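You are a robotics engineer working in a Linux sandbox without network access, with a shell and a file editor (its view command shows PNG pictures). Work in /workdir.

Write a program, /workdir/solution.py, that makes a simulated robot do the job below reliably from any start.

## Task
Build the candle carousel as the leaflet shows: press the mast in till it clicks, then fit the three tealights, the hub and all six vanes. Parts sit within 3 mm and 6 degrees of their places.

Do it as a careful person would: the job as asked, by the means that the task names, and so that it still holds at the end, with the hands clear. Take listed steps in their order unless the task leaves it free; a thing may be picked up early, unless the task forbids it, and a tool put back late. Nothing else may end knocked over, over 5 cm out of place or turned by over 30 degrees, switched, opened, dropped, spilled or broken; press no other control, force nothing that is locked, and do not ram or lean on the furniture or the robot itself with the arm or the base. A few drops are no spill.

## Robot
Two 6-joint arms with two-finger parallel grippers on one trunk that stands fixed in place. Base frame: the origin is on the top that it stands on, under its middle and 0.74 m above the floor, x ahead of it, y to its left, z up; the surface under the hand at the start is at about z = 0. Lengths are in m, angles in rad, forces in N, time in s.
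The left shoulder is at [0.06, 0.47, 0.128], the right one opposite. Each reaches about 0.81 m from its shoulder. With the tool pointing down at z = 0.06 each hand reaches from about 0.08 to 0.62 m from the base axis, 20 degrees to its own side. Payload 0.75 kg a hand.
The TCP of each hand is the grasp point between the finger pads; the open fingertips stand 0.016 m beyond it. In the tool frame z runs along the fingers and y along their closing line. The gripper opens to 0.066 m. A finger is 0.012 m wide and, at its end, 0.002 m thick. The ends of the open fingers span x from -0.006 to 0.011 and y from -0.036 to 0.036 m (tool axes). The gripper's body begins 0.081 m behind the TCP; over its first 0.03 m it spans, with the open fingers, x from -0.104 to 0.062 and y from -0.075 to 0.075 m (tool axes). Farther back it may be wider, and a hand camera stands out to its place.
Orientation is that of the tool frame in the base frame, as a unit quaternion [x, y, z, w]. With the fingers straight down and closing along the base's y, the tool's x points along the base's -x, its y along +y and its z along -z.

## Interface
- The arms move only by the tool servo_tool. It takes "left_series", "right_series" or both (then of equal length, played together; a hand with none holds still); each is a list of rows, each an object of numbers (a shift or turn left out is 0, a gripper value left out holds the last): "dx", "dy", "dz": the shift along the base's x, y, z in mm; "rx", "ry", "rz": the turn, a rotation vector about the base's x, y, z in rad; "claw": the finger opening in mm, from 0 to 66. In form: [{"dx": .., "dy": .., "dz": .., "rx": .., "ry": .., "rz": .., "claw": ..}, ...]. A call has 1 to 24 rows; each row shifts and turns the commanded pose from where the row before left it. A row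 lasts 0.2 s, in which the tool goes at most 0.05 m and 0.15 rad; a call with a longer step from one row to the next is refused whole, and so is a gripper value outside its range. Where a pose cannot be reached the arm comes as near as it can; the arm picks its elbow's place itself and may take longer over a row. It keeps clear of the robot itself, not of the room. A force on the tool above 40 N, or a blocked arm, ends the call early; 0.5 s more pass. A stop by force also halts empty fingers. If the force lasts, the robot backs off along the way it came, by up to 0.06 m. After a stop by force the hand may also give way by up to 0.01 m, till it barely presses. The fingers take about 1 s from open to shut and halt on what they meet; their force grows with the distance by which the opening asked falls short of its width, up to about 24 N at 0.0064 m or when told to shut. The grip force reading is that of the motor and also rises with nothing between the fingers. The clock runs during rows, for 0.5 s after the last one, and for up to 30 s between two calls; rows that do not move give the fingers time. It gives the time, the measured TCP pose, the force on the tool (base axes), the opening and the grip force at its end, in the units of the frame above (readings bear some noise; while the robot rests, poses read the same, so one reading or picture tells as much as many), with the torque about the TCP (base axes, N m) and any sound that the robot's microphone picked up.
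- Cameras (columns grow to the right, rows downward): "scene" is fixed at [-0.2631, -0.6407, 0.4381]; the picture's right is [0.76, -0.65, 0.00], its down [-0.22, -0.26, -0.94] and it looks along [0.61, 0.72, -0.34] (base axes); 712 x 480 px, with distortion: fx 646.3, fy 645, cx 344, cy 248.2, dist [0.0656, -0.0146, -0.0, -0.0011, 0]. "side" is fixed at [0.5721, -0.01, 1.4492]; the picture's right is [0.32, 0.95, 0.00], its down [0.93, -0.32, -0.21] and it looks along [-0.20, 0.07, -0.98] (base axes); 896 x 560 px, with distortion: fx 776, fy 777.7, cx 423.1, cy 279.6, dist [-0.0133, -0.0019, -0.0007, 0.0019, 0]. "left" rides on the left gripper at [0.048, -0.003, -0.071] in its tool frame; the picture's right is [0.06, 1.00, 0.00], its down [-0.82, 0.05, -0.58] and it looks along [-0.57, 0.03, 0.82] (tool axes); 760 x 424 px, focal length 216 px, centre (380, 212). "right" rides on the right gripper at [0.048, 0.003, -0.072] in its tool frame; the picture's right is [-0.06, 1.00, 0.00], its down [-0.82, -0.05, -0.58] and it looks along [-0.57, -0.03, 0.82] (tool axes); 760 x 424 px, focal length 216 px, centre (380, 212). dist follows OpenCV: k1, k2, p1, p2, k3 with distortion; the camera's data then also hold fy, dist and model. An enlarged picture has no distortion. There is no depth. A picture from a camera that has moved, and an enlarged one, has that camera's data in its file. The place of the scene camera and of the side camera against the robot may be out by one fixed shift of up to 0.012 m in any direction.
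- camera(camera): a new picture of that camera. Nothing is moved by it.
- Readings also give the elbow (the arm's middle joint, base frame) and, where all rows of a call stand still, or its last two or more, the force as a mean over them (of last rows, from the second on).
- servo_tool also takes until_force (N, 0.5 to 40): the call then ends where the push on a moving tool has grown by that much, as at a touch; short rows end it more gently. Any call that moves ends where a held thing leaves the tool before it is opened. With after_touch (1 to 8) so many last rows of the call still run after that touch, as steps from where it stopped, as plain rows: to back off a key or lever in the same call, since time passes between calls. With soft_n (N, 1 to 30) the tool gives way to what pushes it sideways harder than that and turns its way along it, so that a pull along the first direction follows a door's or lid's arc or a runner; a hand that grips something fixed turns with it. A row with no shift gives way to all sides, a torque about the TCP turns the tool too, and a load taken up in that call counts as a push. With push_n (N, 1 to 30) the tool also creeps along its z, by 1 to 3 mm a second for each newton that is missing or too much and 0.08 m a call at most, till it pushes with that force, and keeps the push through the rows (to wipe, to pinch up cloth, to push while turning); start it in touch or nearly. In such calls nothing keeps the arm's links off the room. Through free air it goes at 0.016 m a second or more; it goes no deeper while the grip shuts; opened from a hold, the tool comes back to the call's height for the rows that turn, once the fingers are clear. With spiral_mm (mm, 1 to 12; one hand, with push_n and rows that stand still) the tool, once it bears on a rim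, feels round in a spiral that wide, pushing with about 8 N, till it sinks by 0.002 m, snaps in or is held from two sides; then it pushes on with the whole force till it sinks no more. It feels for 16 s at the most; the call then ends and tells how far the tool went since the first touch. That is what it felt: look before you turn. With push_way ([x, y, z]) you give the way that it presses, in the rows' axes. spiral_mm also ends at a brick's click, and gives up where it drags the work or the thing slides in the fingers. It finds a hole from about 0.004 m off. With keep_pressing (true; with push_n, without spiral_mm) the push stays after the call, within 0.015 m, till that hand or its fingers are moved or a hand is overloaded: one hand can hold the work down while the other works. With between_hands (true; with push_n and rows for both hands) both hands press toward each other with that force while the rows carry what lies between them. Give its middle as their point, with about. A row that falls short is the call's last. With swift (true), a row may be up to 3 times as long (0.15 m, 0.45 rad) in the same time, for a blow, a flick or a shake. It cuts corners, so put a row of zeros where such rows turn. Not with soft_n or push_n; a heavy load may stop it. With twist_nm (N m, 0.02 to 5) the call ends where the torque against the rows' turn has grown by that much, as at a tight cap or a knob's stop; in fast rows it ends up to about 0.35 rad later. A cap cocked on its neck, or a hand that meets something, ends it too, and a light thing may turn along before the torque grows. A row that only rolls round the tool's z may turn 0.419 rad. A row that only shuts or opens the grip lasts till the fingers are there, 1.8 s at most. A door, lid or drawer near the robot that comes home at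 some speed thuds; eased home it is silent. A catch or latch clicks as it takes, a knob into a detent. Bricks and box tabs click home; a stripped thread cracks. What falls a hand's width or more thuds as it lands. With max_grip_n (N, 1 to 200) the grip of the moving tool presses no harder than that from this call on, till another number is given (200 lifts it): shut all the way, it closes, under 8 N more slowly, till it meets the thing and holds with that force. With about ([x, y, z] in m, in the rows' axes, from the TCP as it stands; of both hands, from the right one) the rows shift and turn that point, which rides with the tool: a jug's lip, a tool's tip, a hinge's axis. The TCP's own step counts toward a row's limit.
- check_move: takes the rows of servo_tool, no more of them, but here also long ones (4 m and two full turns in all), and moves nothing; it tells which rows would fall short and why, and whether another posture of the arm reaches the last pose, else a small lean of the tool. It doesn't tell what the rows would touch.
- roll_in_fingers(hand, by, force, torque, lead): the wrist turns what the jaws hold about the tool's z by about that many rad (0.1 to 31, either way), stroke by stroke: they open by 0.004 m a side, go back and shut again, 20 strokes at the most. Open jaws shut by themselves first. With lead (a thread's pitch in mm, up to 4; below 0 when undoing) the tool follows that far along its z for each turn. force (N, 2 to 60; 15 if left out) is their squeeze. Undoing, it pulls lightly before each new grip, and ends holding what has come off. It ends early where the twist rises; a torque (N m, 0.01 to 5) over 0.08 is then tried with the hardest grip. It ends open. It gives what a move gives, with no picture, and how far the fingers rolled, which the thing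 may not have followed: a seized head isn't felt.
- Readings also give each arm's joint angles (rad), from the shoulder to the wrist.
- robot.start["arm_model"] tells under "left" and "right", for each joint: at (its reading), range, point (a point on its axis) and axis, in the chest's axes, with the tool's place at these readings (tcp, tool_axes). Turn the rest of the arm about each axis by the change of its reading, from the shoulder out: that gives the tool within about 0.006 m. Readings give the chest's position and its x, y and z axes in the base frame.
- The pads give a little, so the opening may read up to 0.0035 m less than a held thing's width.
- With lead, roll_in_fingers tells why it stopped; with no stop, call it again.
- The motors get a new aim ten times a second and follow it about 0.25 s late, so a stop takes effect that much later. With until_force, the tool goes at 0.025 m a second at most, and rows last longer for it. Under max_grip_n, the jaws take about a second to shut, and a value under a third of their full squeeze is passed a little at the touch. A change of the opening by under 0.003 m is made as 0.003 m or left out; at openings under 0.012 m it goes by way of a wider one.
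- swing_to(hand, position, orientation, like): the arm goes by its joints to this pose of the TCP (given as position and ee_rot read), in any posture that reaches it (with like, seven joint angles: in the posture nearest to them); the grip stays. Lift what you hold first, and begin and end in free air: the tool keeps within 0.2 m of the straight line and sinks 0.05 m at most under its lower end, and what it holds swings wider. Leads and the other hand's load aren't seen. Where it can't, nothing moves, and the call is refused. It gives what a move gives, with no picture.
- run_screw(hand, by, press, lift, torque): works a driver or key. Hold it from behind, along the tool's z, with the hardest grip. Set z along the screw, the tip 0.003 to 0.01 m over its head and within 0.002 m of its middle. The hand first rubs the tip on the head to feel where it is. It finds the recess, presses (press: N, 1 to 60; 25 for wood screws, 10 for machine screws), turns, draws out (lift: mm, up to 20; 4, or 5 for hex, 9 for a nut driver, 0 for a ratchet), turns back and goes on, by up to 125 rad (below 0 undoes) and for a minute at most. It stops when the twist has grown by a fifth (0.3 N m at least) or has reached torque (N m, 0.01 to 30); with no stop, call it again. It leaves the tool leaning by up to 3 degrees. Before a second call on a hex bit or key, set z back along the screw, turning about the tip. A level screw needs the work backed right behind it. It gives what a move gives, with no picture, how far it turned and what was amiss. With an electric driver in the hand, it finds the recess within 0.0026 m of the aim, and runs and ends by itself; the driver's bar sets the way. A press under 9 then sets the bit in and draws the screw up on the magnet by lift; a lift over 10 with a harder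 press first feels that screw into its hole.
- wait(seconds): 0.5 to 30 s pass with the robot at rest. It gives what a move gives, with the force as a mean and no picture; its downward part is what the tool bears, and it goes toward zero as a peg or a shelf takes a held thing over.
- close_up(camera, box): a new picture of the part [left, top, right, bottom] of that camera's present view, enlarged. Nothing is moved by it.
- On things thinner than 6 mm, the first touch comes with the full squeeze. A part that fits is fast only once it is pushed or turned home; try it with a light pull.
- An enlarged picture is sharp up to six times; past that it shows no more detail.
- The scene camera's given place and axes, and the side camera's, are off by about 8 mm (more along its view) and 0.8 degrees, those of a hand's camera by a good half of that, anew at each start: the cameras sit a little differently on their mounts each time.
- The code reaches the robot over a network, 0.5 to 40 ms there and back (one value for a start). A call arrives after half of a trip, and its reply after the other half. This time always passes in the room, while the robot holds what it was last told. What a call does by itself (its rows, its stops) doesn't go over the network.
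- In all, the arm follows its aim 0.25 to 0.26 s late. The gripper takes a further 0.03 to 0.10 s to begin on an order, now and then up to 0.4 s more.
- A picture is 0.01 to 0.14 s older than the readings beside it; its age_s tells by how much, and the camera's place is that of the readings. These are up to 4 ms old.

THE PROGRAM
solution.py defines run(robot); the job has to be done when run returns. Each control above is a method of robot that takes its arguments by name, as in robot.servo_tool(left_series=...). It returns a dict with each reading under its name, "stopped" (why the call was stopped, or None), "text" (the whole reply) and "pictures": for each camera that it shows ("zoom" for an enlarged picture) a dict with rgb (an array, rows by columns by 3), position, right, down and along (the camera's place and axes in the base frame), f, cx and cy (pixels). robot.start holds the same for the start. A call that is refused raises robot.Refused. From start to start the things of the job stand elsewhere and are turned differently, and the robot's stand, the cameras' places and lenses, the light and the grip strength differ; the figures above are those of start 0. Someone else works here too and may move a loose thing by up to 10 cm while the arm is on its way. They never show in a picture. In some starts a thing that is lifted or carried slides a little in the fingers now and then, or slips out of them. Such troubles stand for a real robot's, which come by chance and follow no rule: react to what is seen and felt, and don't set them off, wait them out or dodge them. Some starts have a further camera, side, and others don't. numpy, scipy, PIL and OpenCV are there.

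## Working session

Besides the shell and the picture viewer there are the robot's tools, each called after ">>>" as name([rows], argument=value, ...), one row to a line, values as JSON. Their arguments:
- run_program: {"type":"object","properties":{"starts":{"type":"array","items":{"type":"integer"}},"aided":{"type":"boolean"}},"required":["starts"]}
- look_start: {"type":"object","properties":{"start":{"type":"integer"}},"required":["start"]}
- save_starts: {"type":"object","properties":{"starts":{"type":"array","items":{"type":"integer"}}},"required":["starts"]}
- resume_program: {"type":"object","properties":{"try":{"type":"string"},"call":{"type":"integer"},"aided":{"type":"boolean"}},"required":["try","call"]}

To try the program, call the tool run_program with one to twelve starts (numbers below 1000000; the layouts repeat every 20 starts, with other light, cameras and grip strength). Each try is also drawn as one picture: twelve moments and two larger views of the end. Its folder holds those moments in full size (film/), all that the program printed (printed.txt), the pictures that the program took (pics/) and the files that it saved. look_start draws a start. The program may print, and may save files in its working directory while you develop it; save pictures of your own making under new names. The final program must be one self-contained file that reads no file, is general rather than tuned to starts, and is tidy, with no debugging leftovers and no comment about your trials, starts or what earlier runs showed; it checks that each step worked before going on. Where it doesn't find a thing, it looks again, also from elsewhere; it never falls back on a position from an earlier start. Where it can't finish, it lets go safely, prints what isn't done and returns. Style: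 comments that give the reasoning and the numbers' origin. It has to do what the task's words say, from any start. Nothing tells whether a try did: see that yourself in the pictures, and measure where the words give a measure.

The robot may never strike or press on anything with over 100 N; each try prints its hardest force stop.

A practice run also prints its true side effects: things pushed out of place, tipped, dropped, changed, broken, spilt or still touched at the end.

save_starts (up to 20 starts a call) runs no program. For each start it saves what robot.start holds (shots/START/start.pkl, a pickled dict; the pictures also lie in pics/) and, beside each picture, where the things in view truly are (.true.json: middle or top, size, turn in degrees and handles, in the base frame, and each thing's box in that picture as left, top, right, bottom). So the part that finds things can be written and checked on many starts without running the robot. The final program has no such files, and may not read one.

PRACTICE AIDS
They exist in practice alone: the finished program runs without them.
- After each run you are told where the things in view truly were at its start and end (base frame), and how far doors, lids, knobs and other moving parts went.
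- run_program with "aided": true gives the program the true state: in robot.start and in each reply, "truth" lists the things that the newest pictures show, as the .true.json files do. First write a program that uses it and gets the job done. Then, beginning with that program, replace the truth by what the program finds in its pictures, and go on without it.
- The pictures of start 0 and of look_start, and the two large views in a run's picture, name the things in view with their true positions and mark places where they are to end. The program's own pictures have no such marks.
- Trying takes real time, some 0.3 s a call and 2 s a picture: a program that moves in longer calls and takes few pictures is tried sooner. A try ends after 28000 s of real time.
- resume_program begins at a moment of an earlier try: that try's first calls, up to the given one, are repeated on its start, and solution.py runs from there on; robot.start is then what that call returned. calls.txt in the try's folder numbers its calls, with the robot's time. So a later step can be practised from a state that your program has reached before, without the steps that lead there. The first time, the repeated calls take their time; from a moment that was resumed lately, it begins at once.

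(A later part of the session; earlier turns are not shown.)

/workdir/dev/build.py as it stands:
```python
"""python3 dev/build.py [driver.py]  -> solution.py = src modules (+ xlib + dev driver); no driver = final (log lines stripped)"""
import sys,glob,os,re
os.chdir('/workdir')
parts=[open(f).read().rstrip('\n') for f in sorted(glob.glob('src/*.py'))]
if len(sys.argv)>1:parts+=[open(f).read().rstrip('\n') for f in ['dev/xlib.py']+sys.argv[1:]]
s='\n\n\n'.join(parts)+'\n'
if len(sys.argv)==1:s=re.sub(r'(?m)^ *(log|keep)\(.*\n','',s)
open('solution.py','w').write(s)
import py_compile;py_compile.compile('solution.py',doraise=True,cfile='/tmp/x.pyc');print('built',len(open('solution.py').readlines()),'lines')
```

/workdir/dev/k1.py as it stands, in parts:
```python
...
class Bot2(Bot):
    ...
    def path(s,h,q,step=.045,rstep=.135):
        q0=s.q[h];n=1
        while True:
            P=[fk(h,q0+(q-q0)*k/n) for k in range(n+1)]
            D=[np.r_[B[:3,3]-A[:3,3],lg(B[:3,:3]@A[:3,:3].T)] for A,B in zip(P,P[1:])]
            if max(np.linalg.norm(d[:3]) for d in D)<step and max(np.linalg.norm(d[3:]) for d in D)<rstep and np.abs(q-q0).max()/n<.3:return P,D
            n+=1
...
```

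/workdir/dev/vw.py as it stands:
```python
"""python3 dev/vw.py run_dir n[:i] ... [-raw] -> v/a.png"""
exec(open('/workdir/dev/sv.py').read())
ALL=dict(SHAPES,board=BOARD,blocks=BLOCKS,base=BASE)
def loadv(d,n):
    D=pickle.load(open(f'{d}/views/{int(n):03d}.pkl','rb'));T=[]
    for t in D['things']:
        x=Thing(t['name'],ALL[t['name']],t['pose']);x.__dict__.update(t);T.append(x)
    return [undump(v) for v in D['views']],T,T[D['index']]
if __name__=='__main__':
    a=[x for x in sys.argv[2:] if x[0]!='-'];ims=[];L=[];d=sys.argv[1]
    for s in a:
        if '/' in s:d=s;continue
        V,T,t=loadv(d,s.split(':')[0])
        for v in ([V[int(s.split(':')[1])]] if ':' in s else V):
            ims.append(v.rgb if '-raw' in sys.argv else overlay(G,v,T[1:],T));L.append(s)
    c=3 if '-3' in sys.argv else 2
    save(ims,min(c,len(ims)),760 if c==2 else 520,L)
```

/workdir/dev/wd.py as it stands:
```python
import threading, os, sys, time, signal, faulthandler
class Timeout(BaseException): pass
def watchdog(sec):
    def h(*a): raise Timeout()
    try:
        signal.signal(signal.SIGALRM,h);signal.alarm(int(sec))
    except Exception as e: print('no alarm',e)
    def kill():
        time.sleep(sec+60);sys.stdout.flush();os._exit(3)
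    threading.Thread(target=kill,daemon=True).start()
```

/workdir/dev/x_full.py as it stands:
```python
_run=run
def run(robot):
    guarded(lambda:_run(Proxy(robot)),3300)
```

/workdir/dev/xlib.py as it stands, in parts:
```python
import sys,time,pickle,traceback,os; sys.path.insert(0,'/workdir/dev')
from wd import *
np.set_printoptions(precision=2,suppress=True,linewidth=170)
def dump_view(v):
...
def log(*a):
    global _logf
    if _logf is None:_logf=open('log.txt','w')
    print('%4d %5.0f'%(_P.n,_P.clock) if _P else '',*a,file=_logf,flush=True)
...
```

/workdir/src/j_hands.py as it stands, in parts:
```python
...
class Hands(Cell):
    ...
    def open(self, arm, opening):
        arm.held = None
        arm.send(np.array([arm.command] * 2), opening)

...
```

>>> run_program(starts=[40,41,42,43,44,45,46,47], aided=true)

```text
start 40: the program ran to its end; ended at 628 s after 387 calls; force stops 0; side effects: none; picture: runs/024_start40/film.png
truly, at the start (base frame, m): red heart tealight middle [0.29, 0.49, 0.017], turned 129.0 degrees; red heart tealight middle [0.232, 0.226, 0.021], turned 48.0 degrees; red heart tealight middle [0.199, 0.149, 0.017], turned -110.0 degrees; fan hub middle [0.359, 0.306, 0.026], turned -102.0 degrees; petal vane middle [0.206, -0.236, 0.01], turned 68.0 degrees; petal vane middle [0.348, -0.06, 0.029], turned 125.0 degrees; petal vane middle [0.451, -0.108, 0.019], turned -10.0 degrees; petal vane middle [0.21, -0.087, 0.015], turned 51.0 degrees; petal vane middle [0.341, -0.219, 0.02], turned 69.0 degrees; petal vane middle [0.521, -0.233, 0.015], turned 122.0 degrees; brass mast middle [0.443, 0.23, 0.088], turned -90.0 degrees; carousel base middle [0.363, 0.08, 0.019], turned -90.0 degrees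; teal work board middle [0.373, 0.08, 0.014], turned -90.0 degrees; candle carousel leaflet middle [0.64, 0.08, 0.133], turned -90.0 degrees
truly, at the end (base frame, m): red heart tealight middle [0.388, 0.037, 0.035], turned 31.0 degrees; red heart tealight middle [0.389, 0.123, 0.035], turned 150.0 degrees; red heart tealight middle [0.313, 0.08, 0.035], turned -90.0 degrees; fan hub middle [0.363, 0.08, 0.161], turned -36.0 degrees; petal vane middle [0.412, 0.044, 0.161], turned -36.0 degrees; petal vane middle [0.313, 0.116, 0.161], turned 144.0 degrees; petal vane middle [0.419, 0.105, 0.161], turned 24.0 degrees; petal vane middle [0.37, 0.141, 0.161], turned 84.0 degrees; petal vane middle [0.307, 0.055, 0.161], turned -156.0 degrees; petal vane middle [0.356, 0.019, 0.161], turned -96.0 degrees; brass mast middle [0.363, 0.08, 0.09], turned 148.0 degrees; carousel base middle [0.363, 0.08, 0.019], turned -90.0 degrees; teal work board middle [0.373, 0.08, 0.014], turned -90.0 degrees

start 41: the program ran to its end; ended at 613 s after 401 calls; force stops 0; side effects: none; picture: runs/024_start41/film.png
truly, at the start (base frame, m): red heart tealight middle [0.302, 0.048, 0.021], turned 91.0 degrees; red heart tealight middle [0.238, 0.001, 0.021], turned -115.0 degrees; red heart tealight middle [0.241, -0.088, 0.021], turned 30.0 degrees; fan hub middle [0.345, 0.26, 0.026], turned 160.0 degrees; petal vane middle [0.193, -0.364, 0.01], turned 52.0 degrees; petal vane middle [0.358, -0.246, 0.029], turned -90.0 degrees; petal vane middle [0.396, -0.207, 0.02], turned -81.0 degrees; petal vane middle [0.171, -0.18, 0.011], turned -47.0 degrees; petal vane middle [0.385, -0.407, 0.016], turned -47.0 degrees; petal vane middle [0.521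, -0.351, 0.022], turned -132.0 degrees; brass mast middle [0.443, 0.08, 0.088], turned -90.0 degrees; carousel base middle [0.363, -0.07, 0.019], turned -90.0 degrees; teal work board middle [0.373, -0.07, 0.014], turned -90.0 degrees
truly, at the end (base frame, m): red heart tealight middle [0.388, -0.028, 0.035], turned 150.0 degrees; red heart tealight middle [0.314, -0.07, 0.035], turned -90.0 degrees; red heart tealight middle [0.388, -0.113, 0.035], turned 30.0 degrees; fan hub middle [0.363, -0.07, 0.161], turned -34.0 degrees; petal vane middle [0.312, -0.036, 0.161], turned 147.0 degrees; petal vane middle [0.308, -0.097, 0.161], turned -154.0 degrees; petal vane middle [0.367, -0.009, 0.161], turned 86.0 degrees; petal vane middle [0.418, -0.043, 0.161], turned 27.0 degrees; petal vane middle [0.36, -0.132, 0.161], turned -94.0 degrees; petal vane middle [0.415, -0.104, 0.161], turned -34.0 degrees; brass mast middle [0.363, -0.07, 0.09], turned -59.0 degrees; carousel base middle [0.363, -0.07, 0.019], turned -90.0 degrees

start 42: the program ran to its end; ended at 623 s after 392 calls; force stops 0; side effects: none; picture: runs/024_start42/film.png
truly, at the start (base frame, m): red heart tealight middle [0.093, 0.033, 0.012], turned -94.0 degrees; red heart tealight middle [0.033, 0.107, 0.012], turned -35.0 degrees; red heart tealight middle [0.204, 0.353, 0.021], turned -122.0 degrees; fan hub middle [0.347, 0.36, 0.026], turned 68.0 degrees; petal vane middle [0.236, -0.35, 0.018], turned -19.0 degrees; petal vane middle [0.434, 0.105, 0.019], turned 53.0 degrees; petal vane middle [0.436, -0.138, 0.019], turned -117.0 degrees; petal vane middle [0.285, -0.249, 0.023], turned 24.0 degrees; petal vane middle [0.393, -0.25, 0.022], turned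 177.0 degrees; petal vane middle [0.388, -0.359, 0.023], turned 146.0 degrees; brass mast middle [0.393, 0.18, 0.088], turned -90.0 degrees; carousel base middle [0.313, 0.03, 0.019], turned -90.0 degrees; teal work board middle [0.323, 0.03, 0.014], turned -90.0 degrees; candle carousel leaflet middle [0.59, 0.03, 0.133], turned -90.0 degrees
truly, at the end (base frame, m): red heart tealight middle [0.338, -0.013, 0.035], turned 31.0 degrees; red heart tealight middle [0.264, 0.03, 0.035], turned -91.0 degrees; red heart tealight middle [0.337, 0.073, 0.035], turned 149.0 degrees; fan hub middle [0.313, 0.03, 0.161], turned 155.0 degrees; petal vane middle [0.257, 0.056, 0.161], turned 155.0 degrees; petal vane middle [0.363, 0.065, 0.161], turned 35.0 degrees; petal vane middle [0.308, 0.091, 0.161], turned 95.0 degrees; petal vane middle [0.318, -0.031, 0.161], turned -85.0 degrees; petal vane middle [0.263, -0.005, 0.161], turned -145.0 degrees; petal vane middle [0.369, 0.004, 0.161], turned -25.0 degrees; brass mast middle [0.313, 0.03, 0.09], turned -4.0 degrees

start 43: the program ran to its end; ended at 692 s after 434 calls; force stops 0; side effects: none; picture: runs/024_start43/film.png
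truly, at the start (base frame, m): red heart tealight middle [0.15, 0.007, 0.012], turned 154.0 degrees; red heart tealight middle [0.232, 0.376, 0.021], turned 95.0 degrees; red heart tealight middle [0.231, 0.086, 0.021], turned 177.0 degrees; fan hub middle [0.391, 0.353, 0.026], turned 135.0 degrees; petal vane middle [0.185, 0.153, 0.01], turned 77.0 degrees; petal vane middle [0.347, -0.116, 0.019], turned 81.0 degrees; petal vane middle [0.504, -0.011, 0.019], turned -104.0 degrees; petal vane middle [0.236, -0.368, 0.014], turned -161.0 degrees; petal vane middle [0.344, -0.325, 0.019], turned -108.0 degrees; petal vane middle [0.467, -0.297, 0.018], turned -151.0 degrees; brass mast middle [0.443, 0.18, 0.088], turned -90.0 degrees; carousel base middle [0.363, 0.03, 0.019], turned -90.0 degrees; teal work board middle [0.373, 0.03, 0.014], turned -90.0 degrees; candle carousel leaflet middle [0.642, 0.046, 0.133], turned -89.0 degrees
truly, at the end (base frame, m): red heart tealight middle [0.388, -0.014, 0.035], turned 31.0 degrees; red heart tealight middle [0.389, 0.073, 0.035], turned 150.0 degrees; red heart tealight middle [0.314, 0.03, 0.035], turned -90.0 degrees; fan hub middle [0.363, 0.03, 0.161], turned 36.0 degrees; petal vane middle [0.369, -0.032, 0.161], turned -84.0 degrees; petal vane middle [0.357, 0.091, 0.161], turned 96.0 degrees; petal vane middle [0.413, 0.066, 0.161], turned 36.0 degrees; petal vane middle [0.419, 0.004, 0.161], turned -24.0 degrees; petal vane middle [0.313, -0.006, 0.161], turned -144.0 degrees; petal vane middle [0.307, 0.054, 0.161], turned 156.0 degrees; brass mast middle [0.363, 0.03, 0.09], turned 147.0 degrees

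start 44: the program ran to its end; ended at 625 s after 390 calls; force stops 0; side effects: none; picture: runs/024_start44/film.png
truly, at the start (base frame, m): red heart tealight middle [0.234, -0.03, 0.021], turned -115.0 degrees; red heart tealight middle [0.165, 0.166, 0.012], turned -52.0 degrees; red heart tealight middle [0.266, 0.356, 0.021], turned 12.0 degrees; fan hub middle [0.436, 0.206, 0.026], turned 144.0 degrees; petal vane middle [0.279, -0.211, 0.02], turned 86.0 degrees; petal vane middle [0.358, -0.195, 0.029], turned -90.0 degrees; petal vane middle [0.445, -0.177, 0.022], turned 143.0 degrees; petal vane middle [0.281, -0.352, 0.019], turned -17.0 degrees; petal vane middle [0.358, -0.32, 0.029], turned -90.0 degrees; petal vane middle [0.502, -0.337, 0.019], turned -58.0 degrees; brass mast middle [0.443, 0.13, 0.088], turned -90.0 degrees; carousel base middle [0.363, -0.02, 0.019], turned -90.0 degrees; teal work board middle [0.373, -0.02, 0.014], turned -90.0 degrees; candle carousel leaflet middle [0.643, -0.037, 0.133], turned -90.0 degrees
truly, at the end (base frame, m): red heart tealight middle [0.313, -0.019, 0.035], turned -90.0 degrees; red heart tealight middle [0.388, 0.023, 0.035], turned 150.0 degrees; red heart tealight middle [0.388, -0.063, 0.035], turned 30.0 degrees; fan hub middle [0.363, -0.02, 0.161], turned 91.0 degrees; petal vane middle [0.364, -0.081, 0.161], turned -89.0 degrees; petal vane middle [0.31, -0.051, 0.161], turned -149.0 degrees; petal vane middle [0.416, 0.012, 0.161], turned 31.0 degrees; petal vane middle [0.417, -0.05, 0.161], turned -29.0 degrees; petal vane middle [0.362, 0.042, 0.161], turned 91.0 degrees; petal vane middle [0.309, 0.01, 0.161], turned 151.0 degrees; brass mast middle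 [0.363, -0.02, 0.09], turned -86.0 degrees

start 45: the program ran to its end; ended at 789 s after 489 calls; force stops 0; side effects: none; picture: runs/024_start45/film.png
truly, at the start (base frame, m): red heart tealight middle [0.197, 0.272, 0.021], turned 55.0 degrees; red heart tealight middle [0.143, 0.183, 0.015], turned -53.0 degrees; red heart tealight middle [0.255, 0.344, 0.021], turned 113.0 degrees; fan hub middle [0.435, 0.229, 0.026], turned 116.0 degrees; petal vane middle [0.125, -0.002, 0.013], turned 146.0 degrees; petal vane middle [0.309, -0.192, 0.021], turned 143.0 degrees; petal vane middle [0.43, -0.174, 0.019], turned -134.0 degrees; petal vane middle [0.104, -0.239, 0.011], turned 64.0 degrees; petal vane middle [0.294, -0.416, 0.014], turned -160.0 degrees; petal vane middle [0.403, -0.328, 0.016], turned 17.0 degrees; brass mast middle [0.393, 0.13, 0.088], turned -90.0 degrees; carousel base middle [0.313, -0.02, 0.019], turned -90.0 degrees; teal work board middle [0.323, -0.02, 0.014], turned -90.0 degrees; candle carousel leaflet middle [0.595, -0.033, 0.133], turned -89.0 degrees
truly, at the end (base frame, m): red heart tealight middle [0.262, -0.021, 0.035], turned -90.0 degrees; red heart tealight middle [0.337, 0.024, 0.035], turned 150.0 degrees; red heart tealight middle [0.338, -0.064, 0.035], turned 30.0 degrees; fan hub middle [0.313, -0.02, 0.161], turned 31.0 degrees; petal vane middle [0.314, -0.082, 0.161], turned -89.0 degrees; petal vane middle [0.367, -0.05, 0.161], turned -29.0 degrees; petal vane middle [0.26, -0.052, 0.161], turned -149.0 degrees; petal vane middle [0.26, 0.01, 0.161], turned 151.0 degrees; petal vane middle [0.312, 0.041, 0.161], turned 91.0 degrees; petal vane middle [0.366, 0.011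, 0.161], turned 30.0 degrees; brass mast middle [0.313, -0.02, 0.09], turned -33.0 degrees

start 46: the program ran to its end; ended at 523 s after 331 calls; force stops 0; side effects: none; picture: runs/024_start46/film.png
truly, at the start (base frame, m): red heart tealight middle [0.312, 0.403, 0.021], turned -160.0 degrees; red heart tealight middle [0.113, 0.245, 0.012], turned 101.0 degrees; red heart tealight middle [0.227, 0.192, 0.021], turned -19.0 degrees; fan hub middle [0.375, 0.311, 0.026], turned -174.0 degrees; petal vane middle [0.203, 0.047, 0.008], turned -88.0 degrees; petal vane middle [0.358, -0.095, 0.029], turned -90.0 degrees; petal vane middle [0.543, -0.061, 0.017], turned -85.0 degrees; petal vane middle [0.225, -0.232, 0.018], turned -10.0 degrees; petal vane middle [0.409, -0.221, 0.023], turned -147.0 degrees; petal vane middle [0.544, -0.197, 0.01], turned -105.0 degrees; brass mast middle [0.443, 0.23, 0.088], turned -90.0 degrees; carousel base middle [0.363, 0.08, 0.019], turned -90.0 degrees; teal work board middle [0.373, 0.08, 0.014], turned -90.0 degrees; candle carousel leaflet middle [0.645, 0.097, 0.133], turned -90.0 degrees
truly, at the end (base frame, m): red heart tealight middle [0.388, 0.037, 0.035], turned 30.0 degrees; red heart tealight middle [0.388, 0.123, 0.035], turned 150.0 degrees; red heart tealight middle [0.313, 0.08, 0.035], turned -90.0 degrees; fan hub middle [0.363, 0.08, 0.161], turned -26.0 degrees; petal vane middle [0.308, 0.107, 0.161], turned 154.0 degrees; petal vane middle [0.368, 0.019, 0.161], turned -86.0 degrees; petal vane middle [0.414, 0.115, 0.161], turned 34.0 degrees; petal vane middle [0.418, 0.053, 0.161], turned -26.0 degrees; petal vane middle [0.312, 0.046, 0.161], turned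 -146.0 degrees; petal vane middle [0.358, 0.142, 0.161], turned 94.0 degrees; brass mast middle [0.363, 0.08, 0.09], turned 177.0 degrees; carousel base middle [0.363, 0.08, 0.019], turned -90.0 degrees

start 47: the program ran to its end; ended at 580 s after 385 calls; force stops 0; side effects: none; picture: runs/024_start47/film.png
truly, at the start (base frame, m): red heart tealight middle [0.144, -0.078, 0.012], turned -174.0 degrees; red heart tealight middle [0.199, 0.052, 0.017], turned 73.0 degrees; red heart tealight middle [0.274, 0.324, 0.021], turned 37.0 degrees; fan hub middle [0.424, 0.323, 0.026], turned 48.0 degrees; petal vane middle [0.278, -0.197, 0.017], turned -23.0 degrees; petal vane middle [0.358, -0.195, 0.029], turned -90.0 degrees; petal vane middle [0.437, -0.148, 0.03], turned 25.0 degrees; petal vane middle [0.206, -0.297, 0.012], turned 1.0 degrees; petal vane middle [0.543, -0.357, 0.01], turned -117.0 degrees; petal vane middle [0.387, -0.326, 0.019], turned 161.0 degrees; brass mast middle [0.443, 0.13, 0.088], turned -90.0 degrees; carousel base middle [0.363, -0.02, 0.019], turned -90.0 degrees; teal work board middle [0.373, -0.02, 0.014], turned -90.0 degrees; candle carousel leaflet middle [0.649, -0.04, 0.133], turned -89.0 degrees
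truly, at the end (base frame, m): red heart tealight middle [0.314, -0.02, 0.035], turned -90.0 degrees; red heart tealight middle [0.388, 0.022, 0.035], turned 150.0 degrees; red heart tealight middle [0.389, -0.062, 0.035], turned 30.0 degrees; fan hub middle [0.363, -0.02, 0.161], turned -82.0 degrees; petal vane middle [0.306, 0.003, 0.161], turned 158.0 degrees; petal vane middle [0.412, 0.017, 0.161], turned 38.0 degrees; petal vane middle [0.42, -0.043, 0.161], turned -22.0 degrees; petal vane middle [0.372, -0.081, 0.161], turned -82.0 degrees; petal vane middle [0.355, 0.04, 0.161], turned 98.0 degrees; petal vane middle [0.315, -0.058, 0.161], turned -142.0 degrees; brass mast middle [0.363, -0.02, 0.09], turned -56.0 degrees
```

```bash
cd /workdir; exec 2>&1; for d in runs/024_*; do echo "== $d $(grep -c . $d/printed.txt) $(tail -1 $d/log.txt)"; grep -aE "^(solution\.|[A-Za-z_.]*)(Trouble|Lost|.*Error):|TEXT|absent|cut short" $d/log.txt | grep -av "heard: snap" | cut -c1-200; done; python3 dev/errs.py runs/024_*
```

```text
== runs/024_start40 0  387   628 real 1021.0876047611237 cpu 84.38449905
== runs/024_start41 0  401   613 real 1040.6439476013184 cpu 62.827404417
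== runs/024_start42 0  392   623 real 1013.5990207195282 cpu 92.304615101
== runs/024_start43 0  434   692 real 1199.7938578128815 cpu 100.344476562
== runs/024_start44 0  390   625 real 1036.3950326442719 cpu 81.470211129
== runs/024_start45 0  489   789 real 1309.5483527183533 cpu 102.385681873
== runs/024_start46 0  331   523 real 866.3548786640167 cpu 75.109563644
== runs/024_start47 0  385   580 real 1012.5081372261047 cpu 73.800164854
mast 40 median [0.1 0.4 1.2 0.  0.3] p90 [1.3 1.7 1.8 0.  0.7] share p5 0.70
     ('024_start41', 3, 0.93, [-1.8, 2.6, 1.3, 0.0, -0.19999999999999996])
base 33 median [ 0.1  0.  -0.4  0.   0.1] p90 [0.6 0.4 0.6 0.1 0.2] share p5 0.82
tealight 151 median [ 0.1  0.  -0.1  0.   0.5] p90 [0.8 0.7 0.9 0.9 1.6] share p5 0.65
     ('024_start40', 19, 0.86, [0.8, 1.0, 0.6, -6.6, 1.3000000000000007])
     ('024_start40', 20, 0.8, [1.1, 0.7, 0.4, -5.1, 1.0])
     ('024_start40', 23, 0.79, [1.1, 0.1, 4.3, -0.1, 20.9])
     ('024_start41', 15, 0.78, [-0.1, 0.4, 0.5, -2.4, 18.5])
     ('024_start41', 24, 0.78, [-0.4, 0.2, -3.5, -0.2, 3.3])
     ('024_start42', 15, 0.81, [-2.9, -0.5, -2.1, 0.2, 1.1])
     ('024_start42', 16, 0.65, [-1.8, -2.3, -1.7, -0.2, -0.8])
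     ('024_start43', 11, 0.65, [0.2, -0.6, -3.7, -0.6, 1.6])
     ('024_start43', 12, 0.65, [0.1, 0.2, -3.3, 0.3, 1.5])
     ('024_start43', 22, 0.91, [0.9, 0.9, -3.1, -0.2, 1.4])
     ('024_start45', 6, 0.15, [20.6, -92.3, 2.3, 36.6, 13.5])
     ('024_start47', 6, 0.64, [0.5, -0.5, -0.8, -0.9, -5.6])
     ('024_start47', 7, 0.75, [0.5, 0.7, -0.7, 0.3, -6.199999999999999])
     ('024_start47', 8, 0.72, [-0.4, -0.8, -0.1, 0.5, -6.4])
     ('024_start47', 24, 0.83, [-0.3, -0.6, 0.5, 1.3, 14.0])
hub 251 median [-0.1  0.  -0.4 -0.1  0.1] p90 [0.7 0.7 0.9 0.6 1.2] share p5 0.86
     ('024_start47', 28, 0.17, [-38.8, 30.8, 0.4, 3.5, 0.1])
vane 319 median [-0.1 -0.1 -0.7 -0.2 -0.3] p90 [1.  1.  1.5 0.8 1.4] share p5 0.74
     ('024_start42', 87, 0.98, [-0.0, 0.3, -2.3, -0.0, -0.2999999999999998])
     ('024_start42', 91, 0.93, [-0.2, -1.0, -3.3, 0.2, -0.7000000000000002])
     ('024_start43', 95, 0.95, [-0.5, -0.2, -2.5, 0.5, -1.1])
     ('024_start43', 97, 0.95, [-0.8, 0.4, -2.9, -0.2, -0.10000000000000009])
     ('024_start44', 49, 0.68, [1.7, -1.5, 3.0, -2.9, 0.7000000000000028])
     ('024_start44', 90, 0.9, [0.0, -0.0, -2.4, 0.3, -1.1])
     ('024_start46', 43, 0.92, [-0.2, -0.9, -2.8, -0.2, -0.7999999999999998])
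     ('024_start47', 79, 0.88, [-3.4, 0.1, 1.8, -2.2, -1.2999999999999972])
('hub', -5) 1 lat p90 0.7 z [5.1 5.1 5.1 5.1 5.1]
('hub', -1) 8 lat p90 0.4 z [0.5 0.6 1.4 2.7 4.4]
('hub', 14) 8 lat p90 0.6 z [-1.5 -0.   1.4  2.2  2.2]
('hub', 24) 8 lat p90 0.8 z [-3.6 -2.1 -0.9  1.5  1.6]
('hub', 37) 8 lat p90 1.8 z [-0.2  0.1  2.1  3.5  3.7]
('mast', -1) 8 lat p90 2.9 z [3.5 3.7 4.1 4.5 4.8]
('mast', 7) 8 lat p90 1.3 z [-3.4 -2.3 -0.8  2.1  2.3]
('mast', 17) 8 lat p90 1.3 z [-1.1 -0.9  0.1  1.   1.2]
('tealight', -1) 33 lat p90 1.3 z [-0.3  0.8  1.4  2.2  6. ]
('tealight', 3) 8 lat p90 0.8 z [-1.3 -1.2 -0.   0.6  0.8]
('tealight', 9) 25 lat p90 0.9 z [-2.7 -1.5 -0.   0.9  1.4]
('tealight', 16) 1 lat p90 1.0 z [-4.3 -4.3 -4.3 -4.3 -4.3]
('vane', -7) 4 lat p90 1.9 z [ 4.7  4.8  7.3 11.1 11.9]
('vane', -3) 48 lat p90 1.3 z [1.1 1.5 2.1 3.5 9. ]
('vane', 7) 49 lat p90 1.2 z [-3.6 -2.   0.2  2.9  4.4]
('vane', 17) 49 lat p90 0.8 z [-2.  -1.5 -0.3  1.4  2.1]
('vane', 24) 1 lat p90 0.6 z [0.5 0.5 0.5 0.5 0.5]
```

View /workdir/runs/024_start45/film.png

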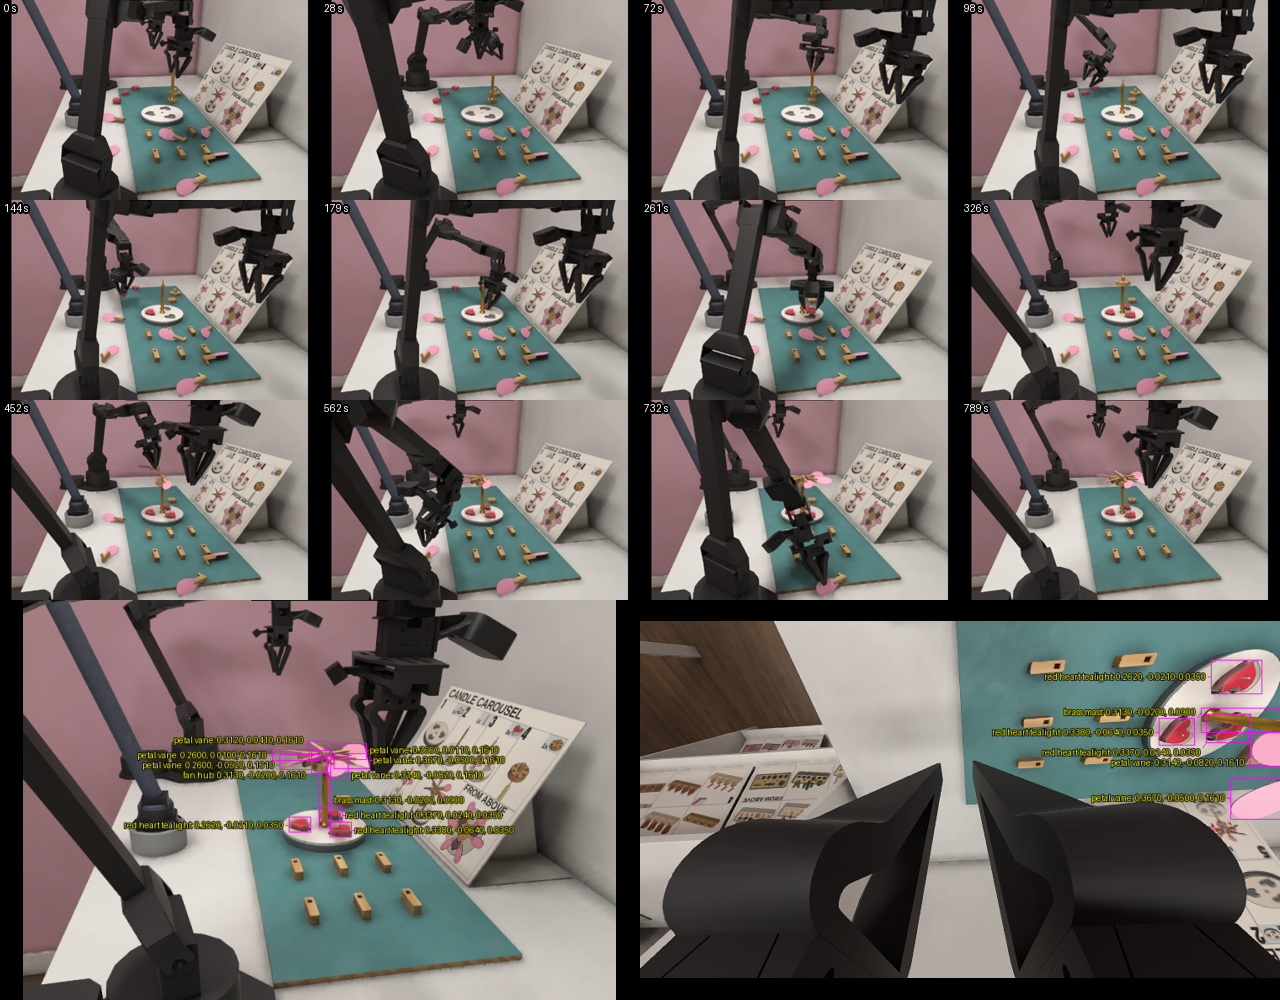

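```bash
cd /workdir; exec 2>&1; cat > dev/tr.sh <<'E'
#!/bin/bash
# troubles per run
for d in "$@"; do echo "== $d $(cat $d/printed.txt | head -3 | tr '\n' ' ') $(tail -1 $d/log.txt | cut -c1-24)"; grep -aE "(Trouble|Lost|Error|Timeout): |TEXT|absent|cut short" $d/log.txt | grep -av "heard: snap" | cut -c1-170 | uniq -c | head -14; done
E
chmod +x dev/tr.sh; dev/tr.sh runs/024_*; grep -a -B6 -A8 "view 23 " runs/024_start40/log.txt | cut -c1-200; python3 dev/vw.py runs/024_start40 19 23 runs/024_start41 15 runs/024_start47 24 7 runs/024_start43 11 -3
```

```text
== runs/024_start40   387   628 real 1021.087
== runs/024_start41   401   613 real 1040.643
== runs/024_start42   392   623 real 1013.599
== runs/024_start43   434   692 real 1199.793
      4 <run_path>.Lost: the vane is not where it was
== runs/024_start44   390   625 real 1036.395
== runs/024_start45   489   789 real 1309.548
      1 <run_path>.Lost: the tealight is not where it was
== runs/024_start46   331   523 real 866.3548
== runs/024_start47   385   580 real 1012.508
      1 <run_path>.Lost: the hub is not where it was
 120   201    view 21 ERR [-0.   0.   0.8] yaw -0.4 tilt 3.8/5 true [ 16. -43.  56.] 35
 120   201 refit base share 0.82 125 [ 0.38  0.13 -0.53 -0.03 -0.06  0.01]
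 120   201    view 22 ERR [ 0.4  0.1 -0.5] yaw 0.0 tilt 0.1/0 true [-10.   0.  19.] -90
 122   203 lowered to 9 [ 0.73 -0.07 -0.65] [ 0.38 -0.21 -0.16] [-6.9, 10.7, -1.3]
 123   205 lowered to -1 [ 0.32 -0.07  2.3 ] [ 0.21 -0.2  -0.11] [4.1, -5.8, 10.9]
 127   208 refit tealight share 0.79 289 [  2.93  -3.49   5.13 -18.88  -8.96   0.55]
 127   208    view 23 ERR [1.1 0.1 4.3] yaw -0.1 tilt 20.9/0 true [ 15. -43.  35.] 31
 127   208 off seat tealight [ 4.61 20.9 ] [  2.93  -3.49   5.13 -18.88  -8.96   0.55]
 129   213 refit tealight share 0.66 504 [ 0.98 -0.01 -0.23  0.34 -0.1   0.19]
 129   213    view 24 ERR [ 1.  -0.4 -0.2] yaw -0.8 tilt 0.4/0 true [ 15. -43.  35.] 31
 129   213 off seat tealight [0.99 0.4 ] [ 0.98 -0.01 -0.23  0.34 -0.1   0.19]
 129   213 STATE tealight3 call 129
 131   215 refit tealight share 0.69 231 [ 0.3  -0.83  0.13 -0.44  0.68  0.42]
 131   215    view 25 ERR [-0.6 -0.4  0.1] yaw 0.4 tilt 0.8/0 true [16. 43. 35.] 150
 131   215 off seat tealight [0.86 0.91] [ 0.3  -0.83  0.13 -0.44  0.68  0.42]
```

View /workdir/v/a.png

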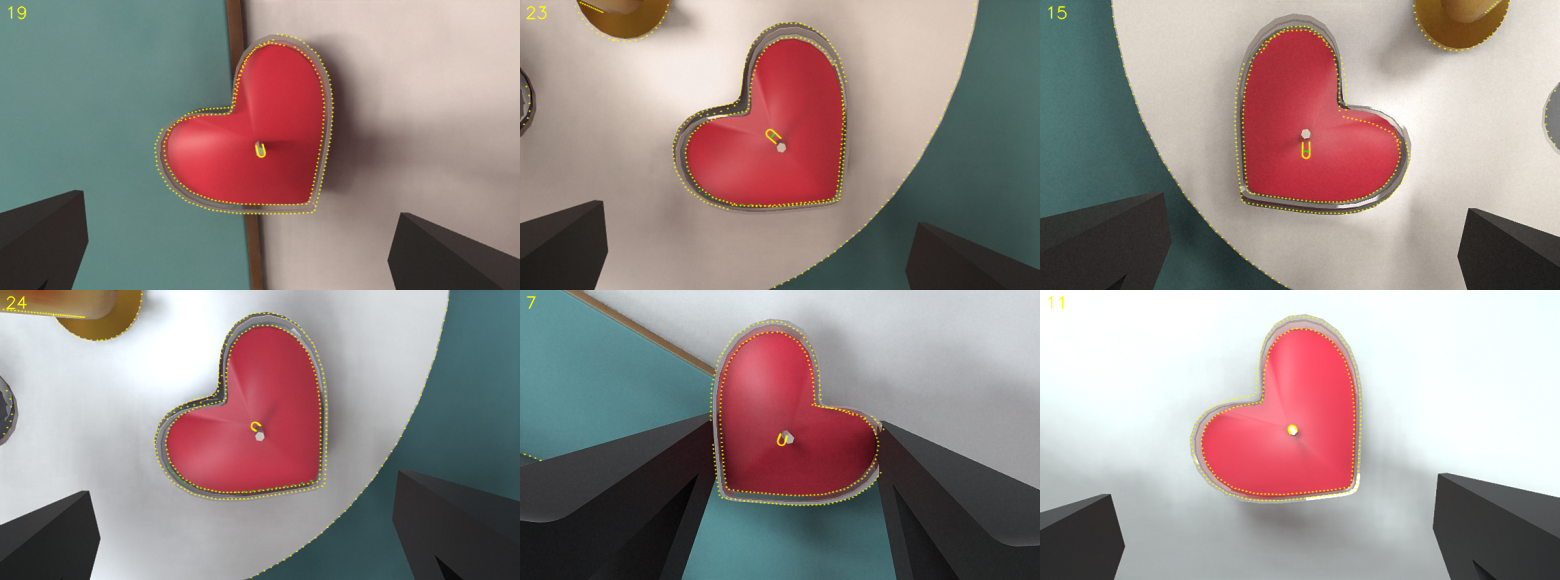

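```bash
cd /workdir; exec 2>&1; grep -a -E "TROUBLE|line [0-9]+, in|Lost|found|PLAN|STATE" runs/024_start43/log.txt | sed -n '12,70p' | cut -c1-190
```

```text
 139   206 PLAN hub [ 18.12 323.09  26.24] l w15 lean15 c0.54 -> l w15 lean15 c0.58 on mast yaw 94 spin 0
 167   244 STATE hub1 call 167
 167   244 PLAN vane [130.84 -41.34  18.76] r w13 lean26 c1.72 -> MEET(r w13 lean58 c0.85) l w9 lean28 c0.90 on hub yaw -26 spin 0
 200   300 STATE vane1 call 200
 200   300 PLAN vane [-187.74  123.8     9.62] l w2 lean42 c0.46 -> MEET(l w2 lean86 c0.63) r w9 lean16 c0.60 on hub yaw -150 spin 0
 239   362 STATE vane2 call 239
 239   362 PLAN vane [  93.22 -327.59   18.98] r w2 lean47 c0.58 -> MEET(r w2 lean60 c0.87) l w9 lean16 c0.55 on hub yaw 152 spin 0
 277   430 STATE vane3 call 277
 277   430 PLAN vane [ -29.16 -355.78   18.84] r w2 lean43 c0.51 -> MEET(r w2 lean35 c0.89) l w9 lean16 c0.55 on hub yaw 153 spin 0
 314   505 STATE vane4 call 314
 314   505 PLAN vane [-137.89 -398.15   13.  ] r w2 lean38 c0.61 -> MEET(r w2 lean36 c0.97) l w9 lean14 c0.76 on hub yaw -86 spin 0
 353   568 STATE vane5 call 353
 353   568 TROUBLE Traceback (most recent call last):
  File "solution.py", line 2711, in advance
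  File "solution.py", line 2566, in fetch
  File "solution.py", line 2562, in choose
    raise Lost(min(self.scene.loose(name), key=lambda p: np.linalg.det(p.information)))
<run_path>.Lost: the vane is not where it was
 353   568 STATE vane5 call 353
 357   577 found [('vane', array([ -26.07, -145.62,   18.75]))] hints []
 357   577 STATE vane5 call 357
 357   577 TROUBLE Traceback (most recent call last):
  File "solution.py", line 2711, in advance
  File "solution.py", line 2566, in fetch
  File "solution.py", line 2562, in choose
    raise Lost(min(self.scene.loose(name), key=lambda p: np.linalg.det(p.information)))
<run_path>.Lost: the vane is not where it was
 357   577 STATE vane5 call 357
 361   584 found [('vane', array([ -26.01, -146.21,   19.02]))] hints []
 361   584 STATE vane5 call 361
 361   584 TROUBLE Traceback (most recent call last):
  File "solution.py", line 2711, in advance
  File "solution.py", line 2566, in fetch
  File "solution.py", line 2562, in choose
    raise Lost(min(self.scene.loose(name), key=lambda p: np.linalg.det(p.information)))
<run_path>.Lost: the vane is not where it was
 361   584 STATE vane5 call 361
 365   591 found [('vane', array([ -25.96, -145.55,   18.64]))] hints []
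 365   591 STATE vane5 call 365
 365   591 TROUBLE Traceback (most recent call last):
  File "solution.py", line 2711, in advance
  File "solution.py", line 2566, in fetch
  File "solution.py", line 2562, in choose
    raise Lost(min(self.scene.loose(name), key=lambda p: np.linalg.det(p.information)))
<run_path>.Lost: the vane is not where it was
 365   591 STATE vane5 call 365
 369   597 found [('vane', array([ -26.08, -145.77,   19.03]))] hints []
 369   597 STATE vane5 call 369
 369   597 PLAN vane [ -26.08 -145.77   19.03] r w7 lean7 c1.58 -> MEET(r w7 lean45 c0.84) l w9 lean17 c1.49 on hub yaw 99 spin 65
 380   618 PLAN vane [ -26.08 -145.77   19.03] r w7 lean7 c1.58 -> MEET(r w7 lean45 c0.84) l w9 lean16 c0.55 on hub yaw 98 spin 0
 424   676 STATE vane6 call 424
 432   684 STATE vane6 call 432
```

```bash
cd /workdir; exec 2>&1; python3 - <<'E'
s=open('dev/xlib.py').read()
s=s.replace("import sys,time,pickle,traceback,os; sys.path.insert(0,'/workdir/dev')\nfrom wd import *\n","import sys,time,pickle,traceback,os\n"+open('dev/wd.py').read()+"\n")
open('dev/xlib.py','w').write(s)
E
python3 dev/build.py dev/x_full.py; du -sh runs; df -h /workdir | tail -1
```

```text
built 2855 lines
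3.3G	runs
/dev/vda        252G  4.8G   77G   6% /
```

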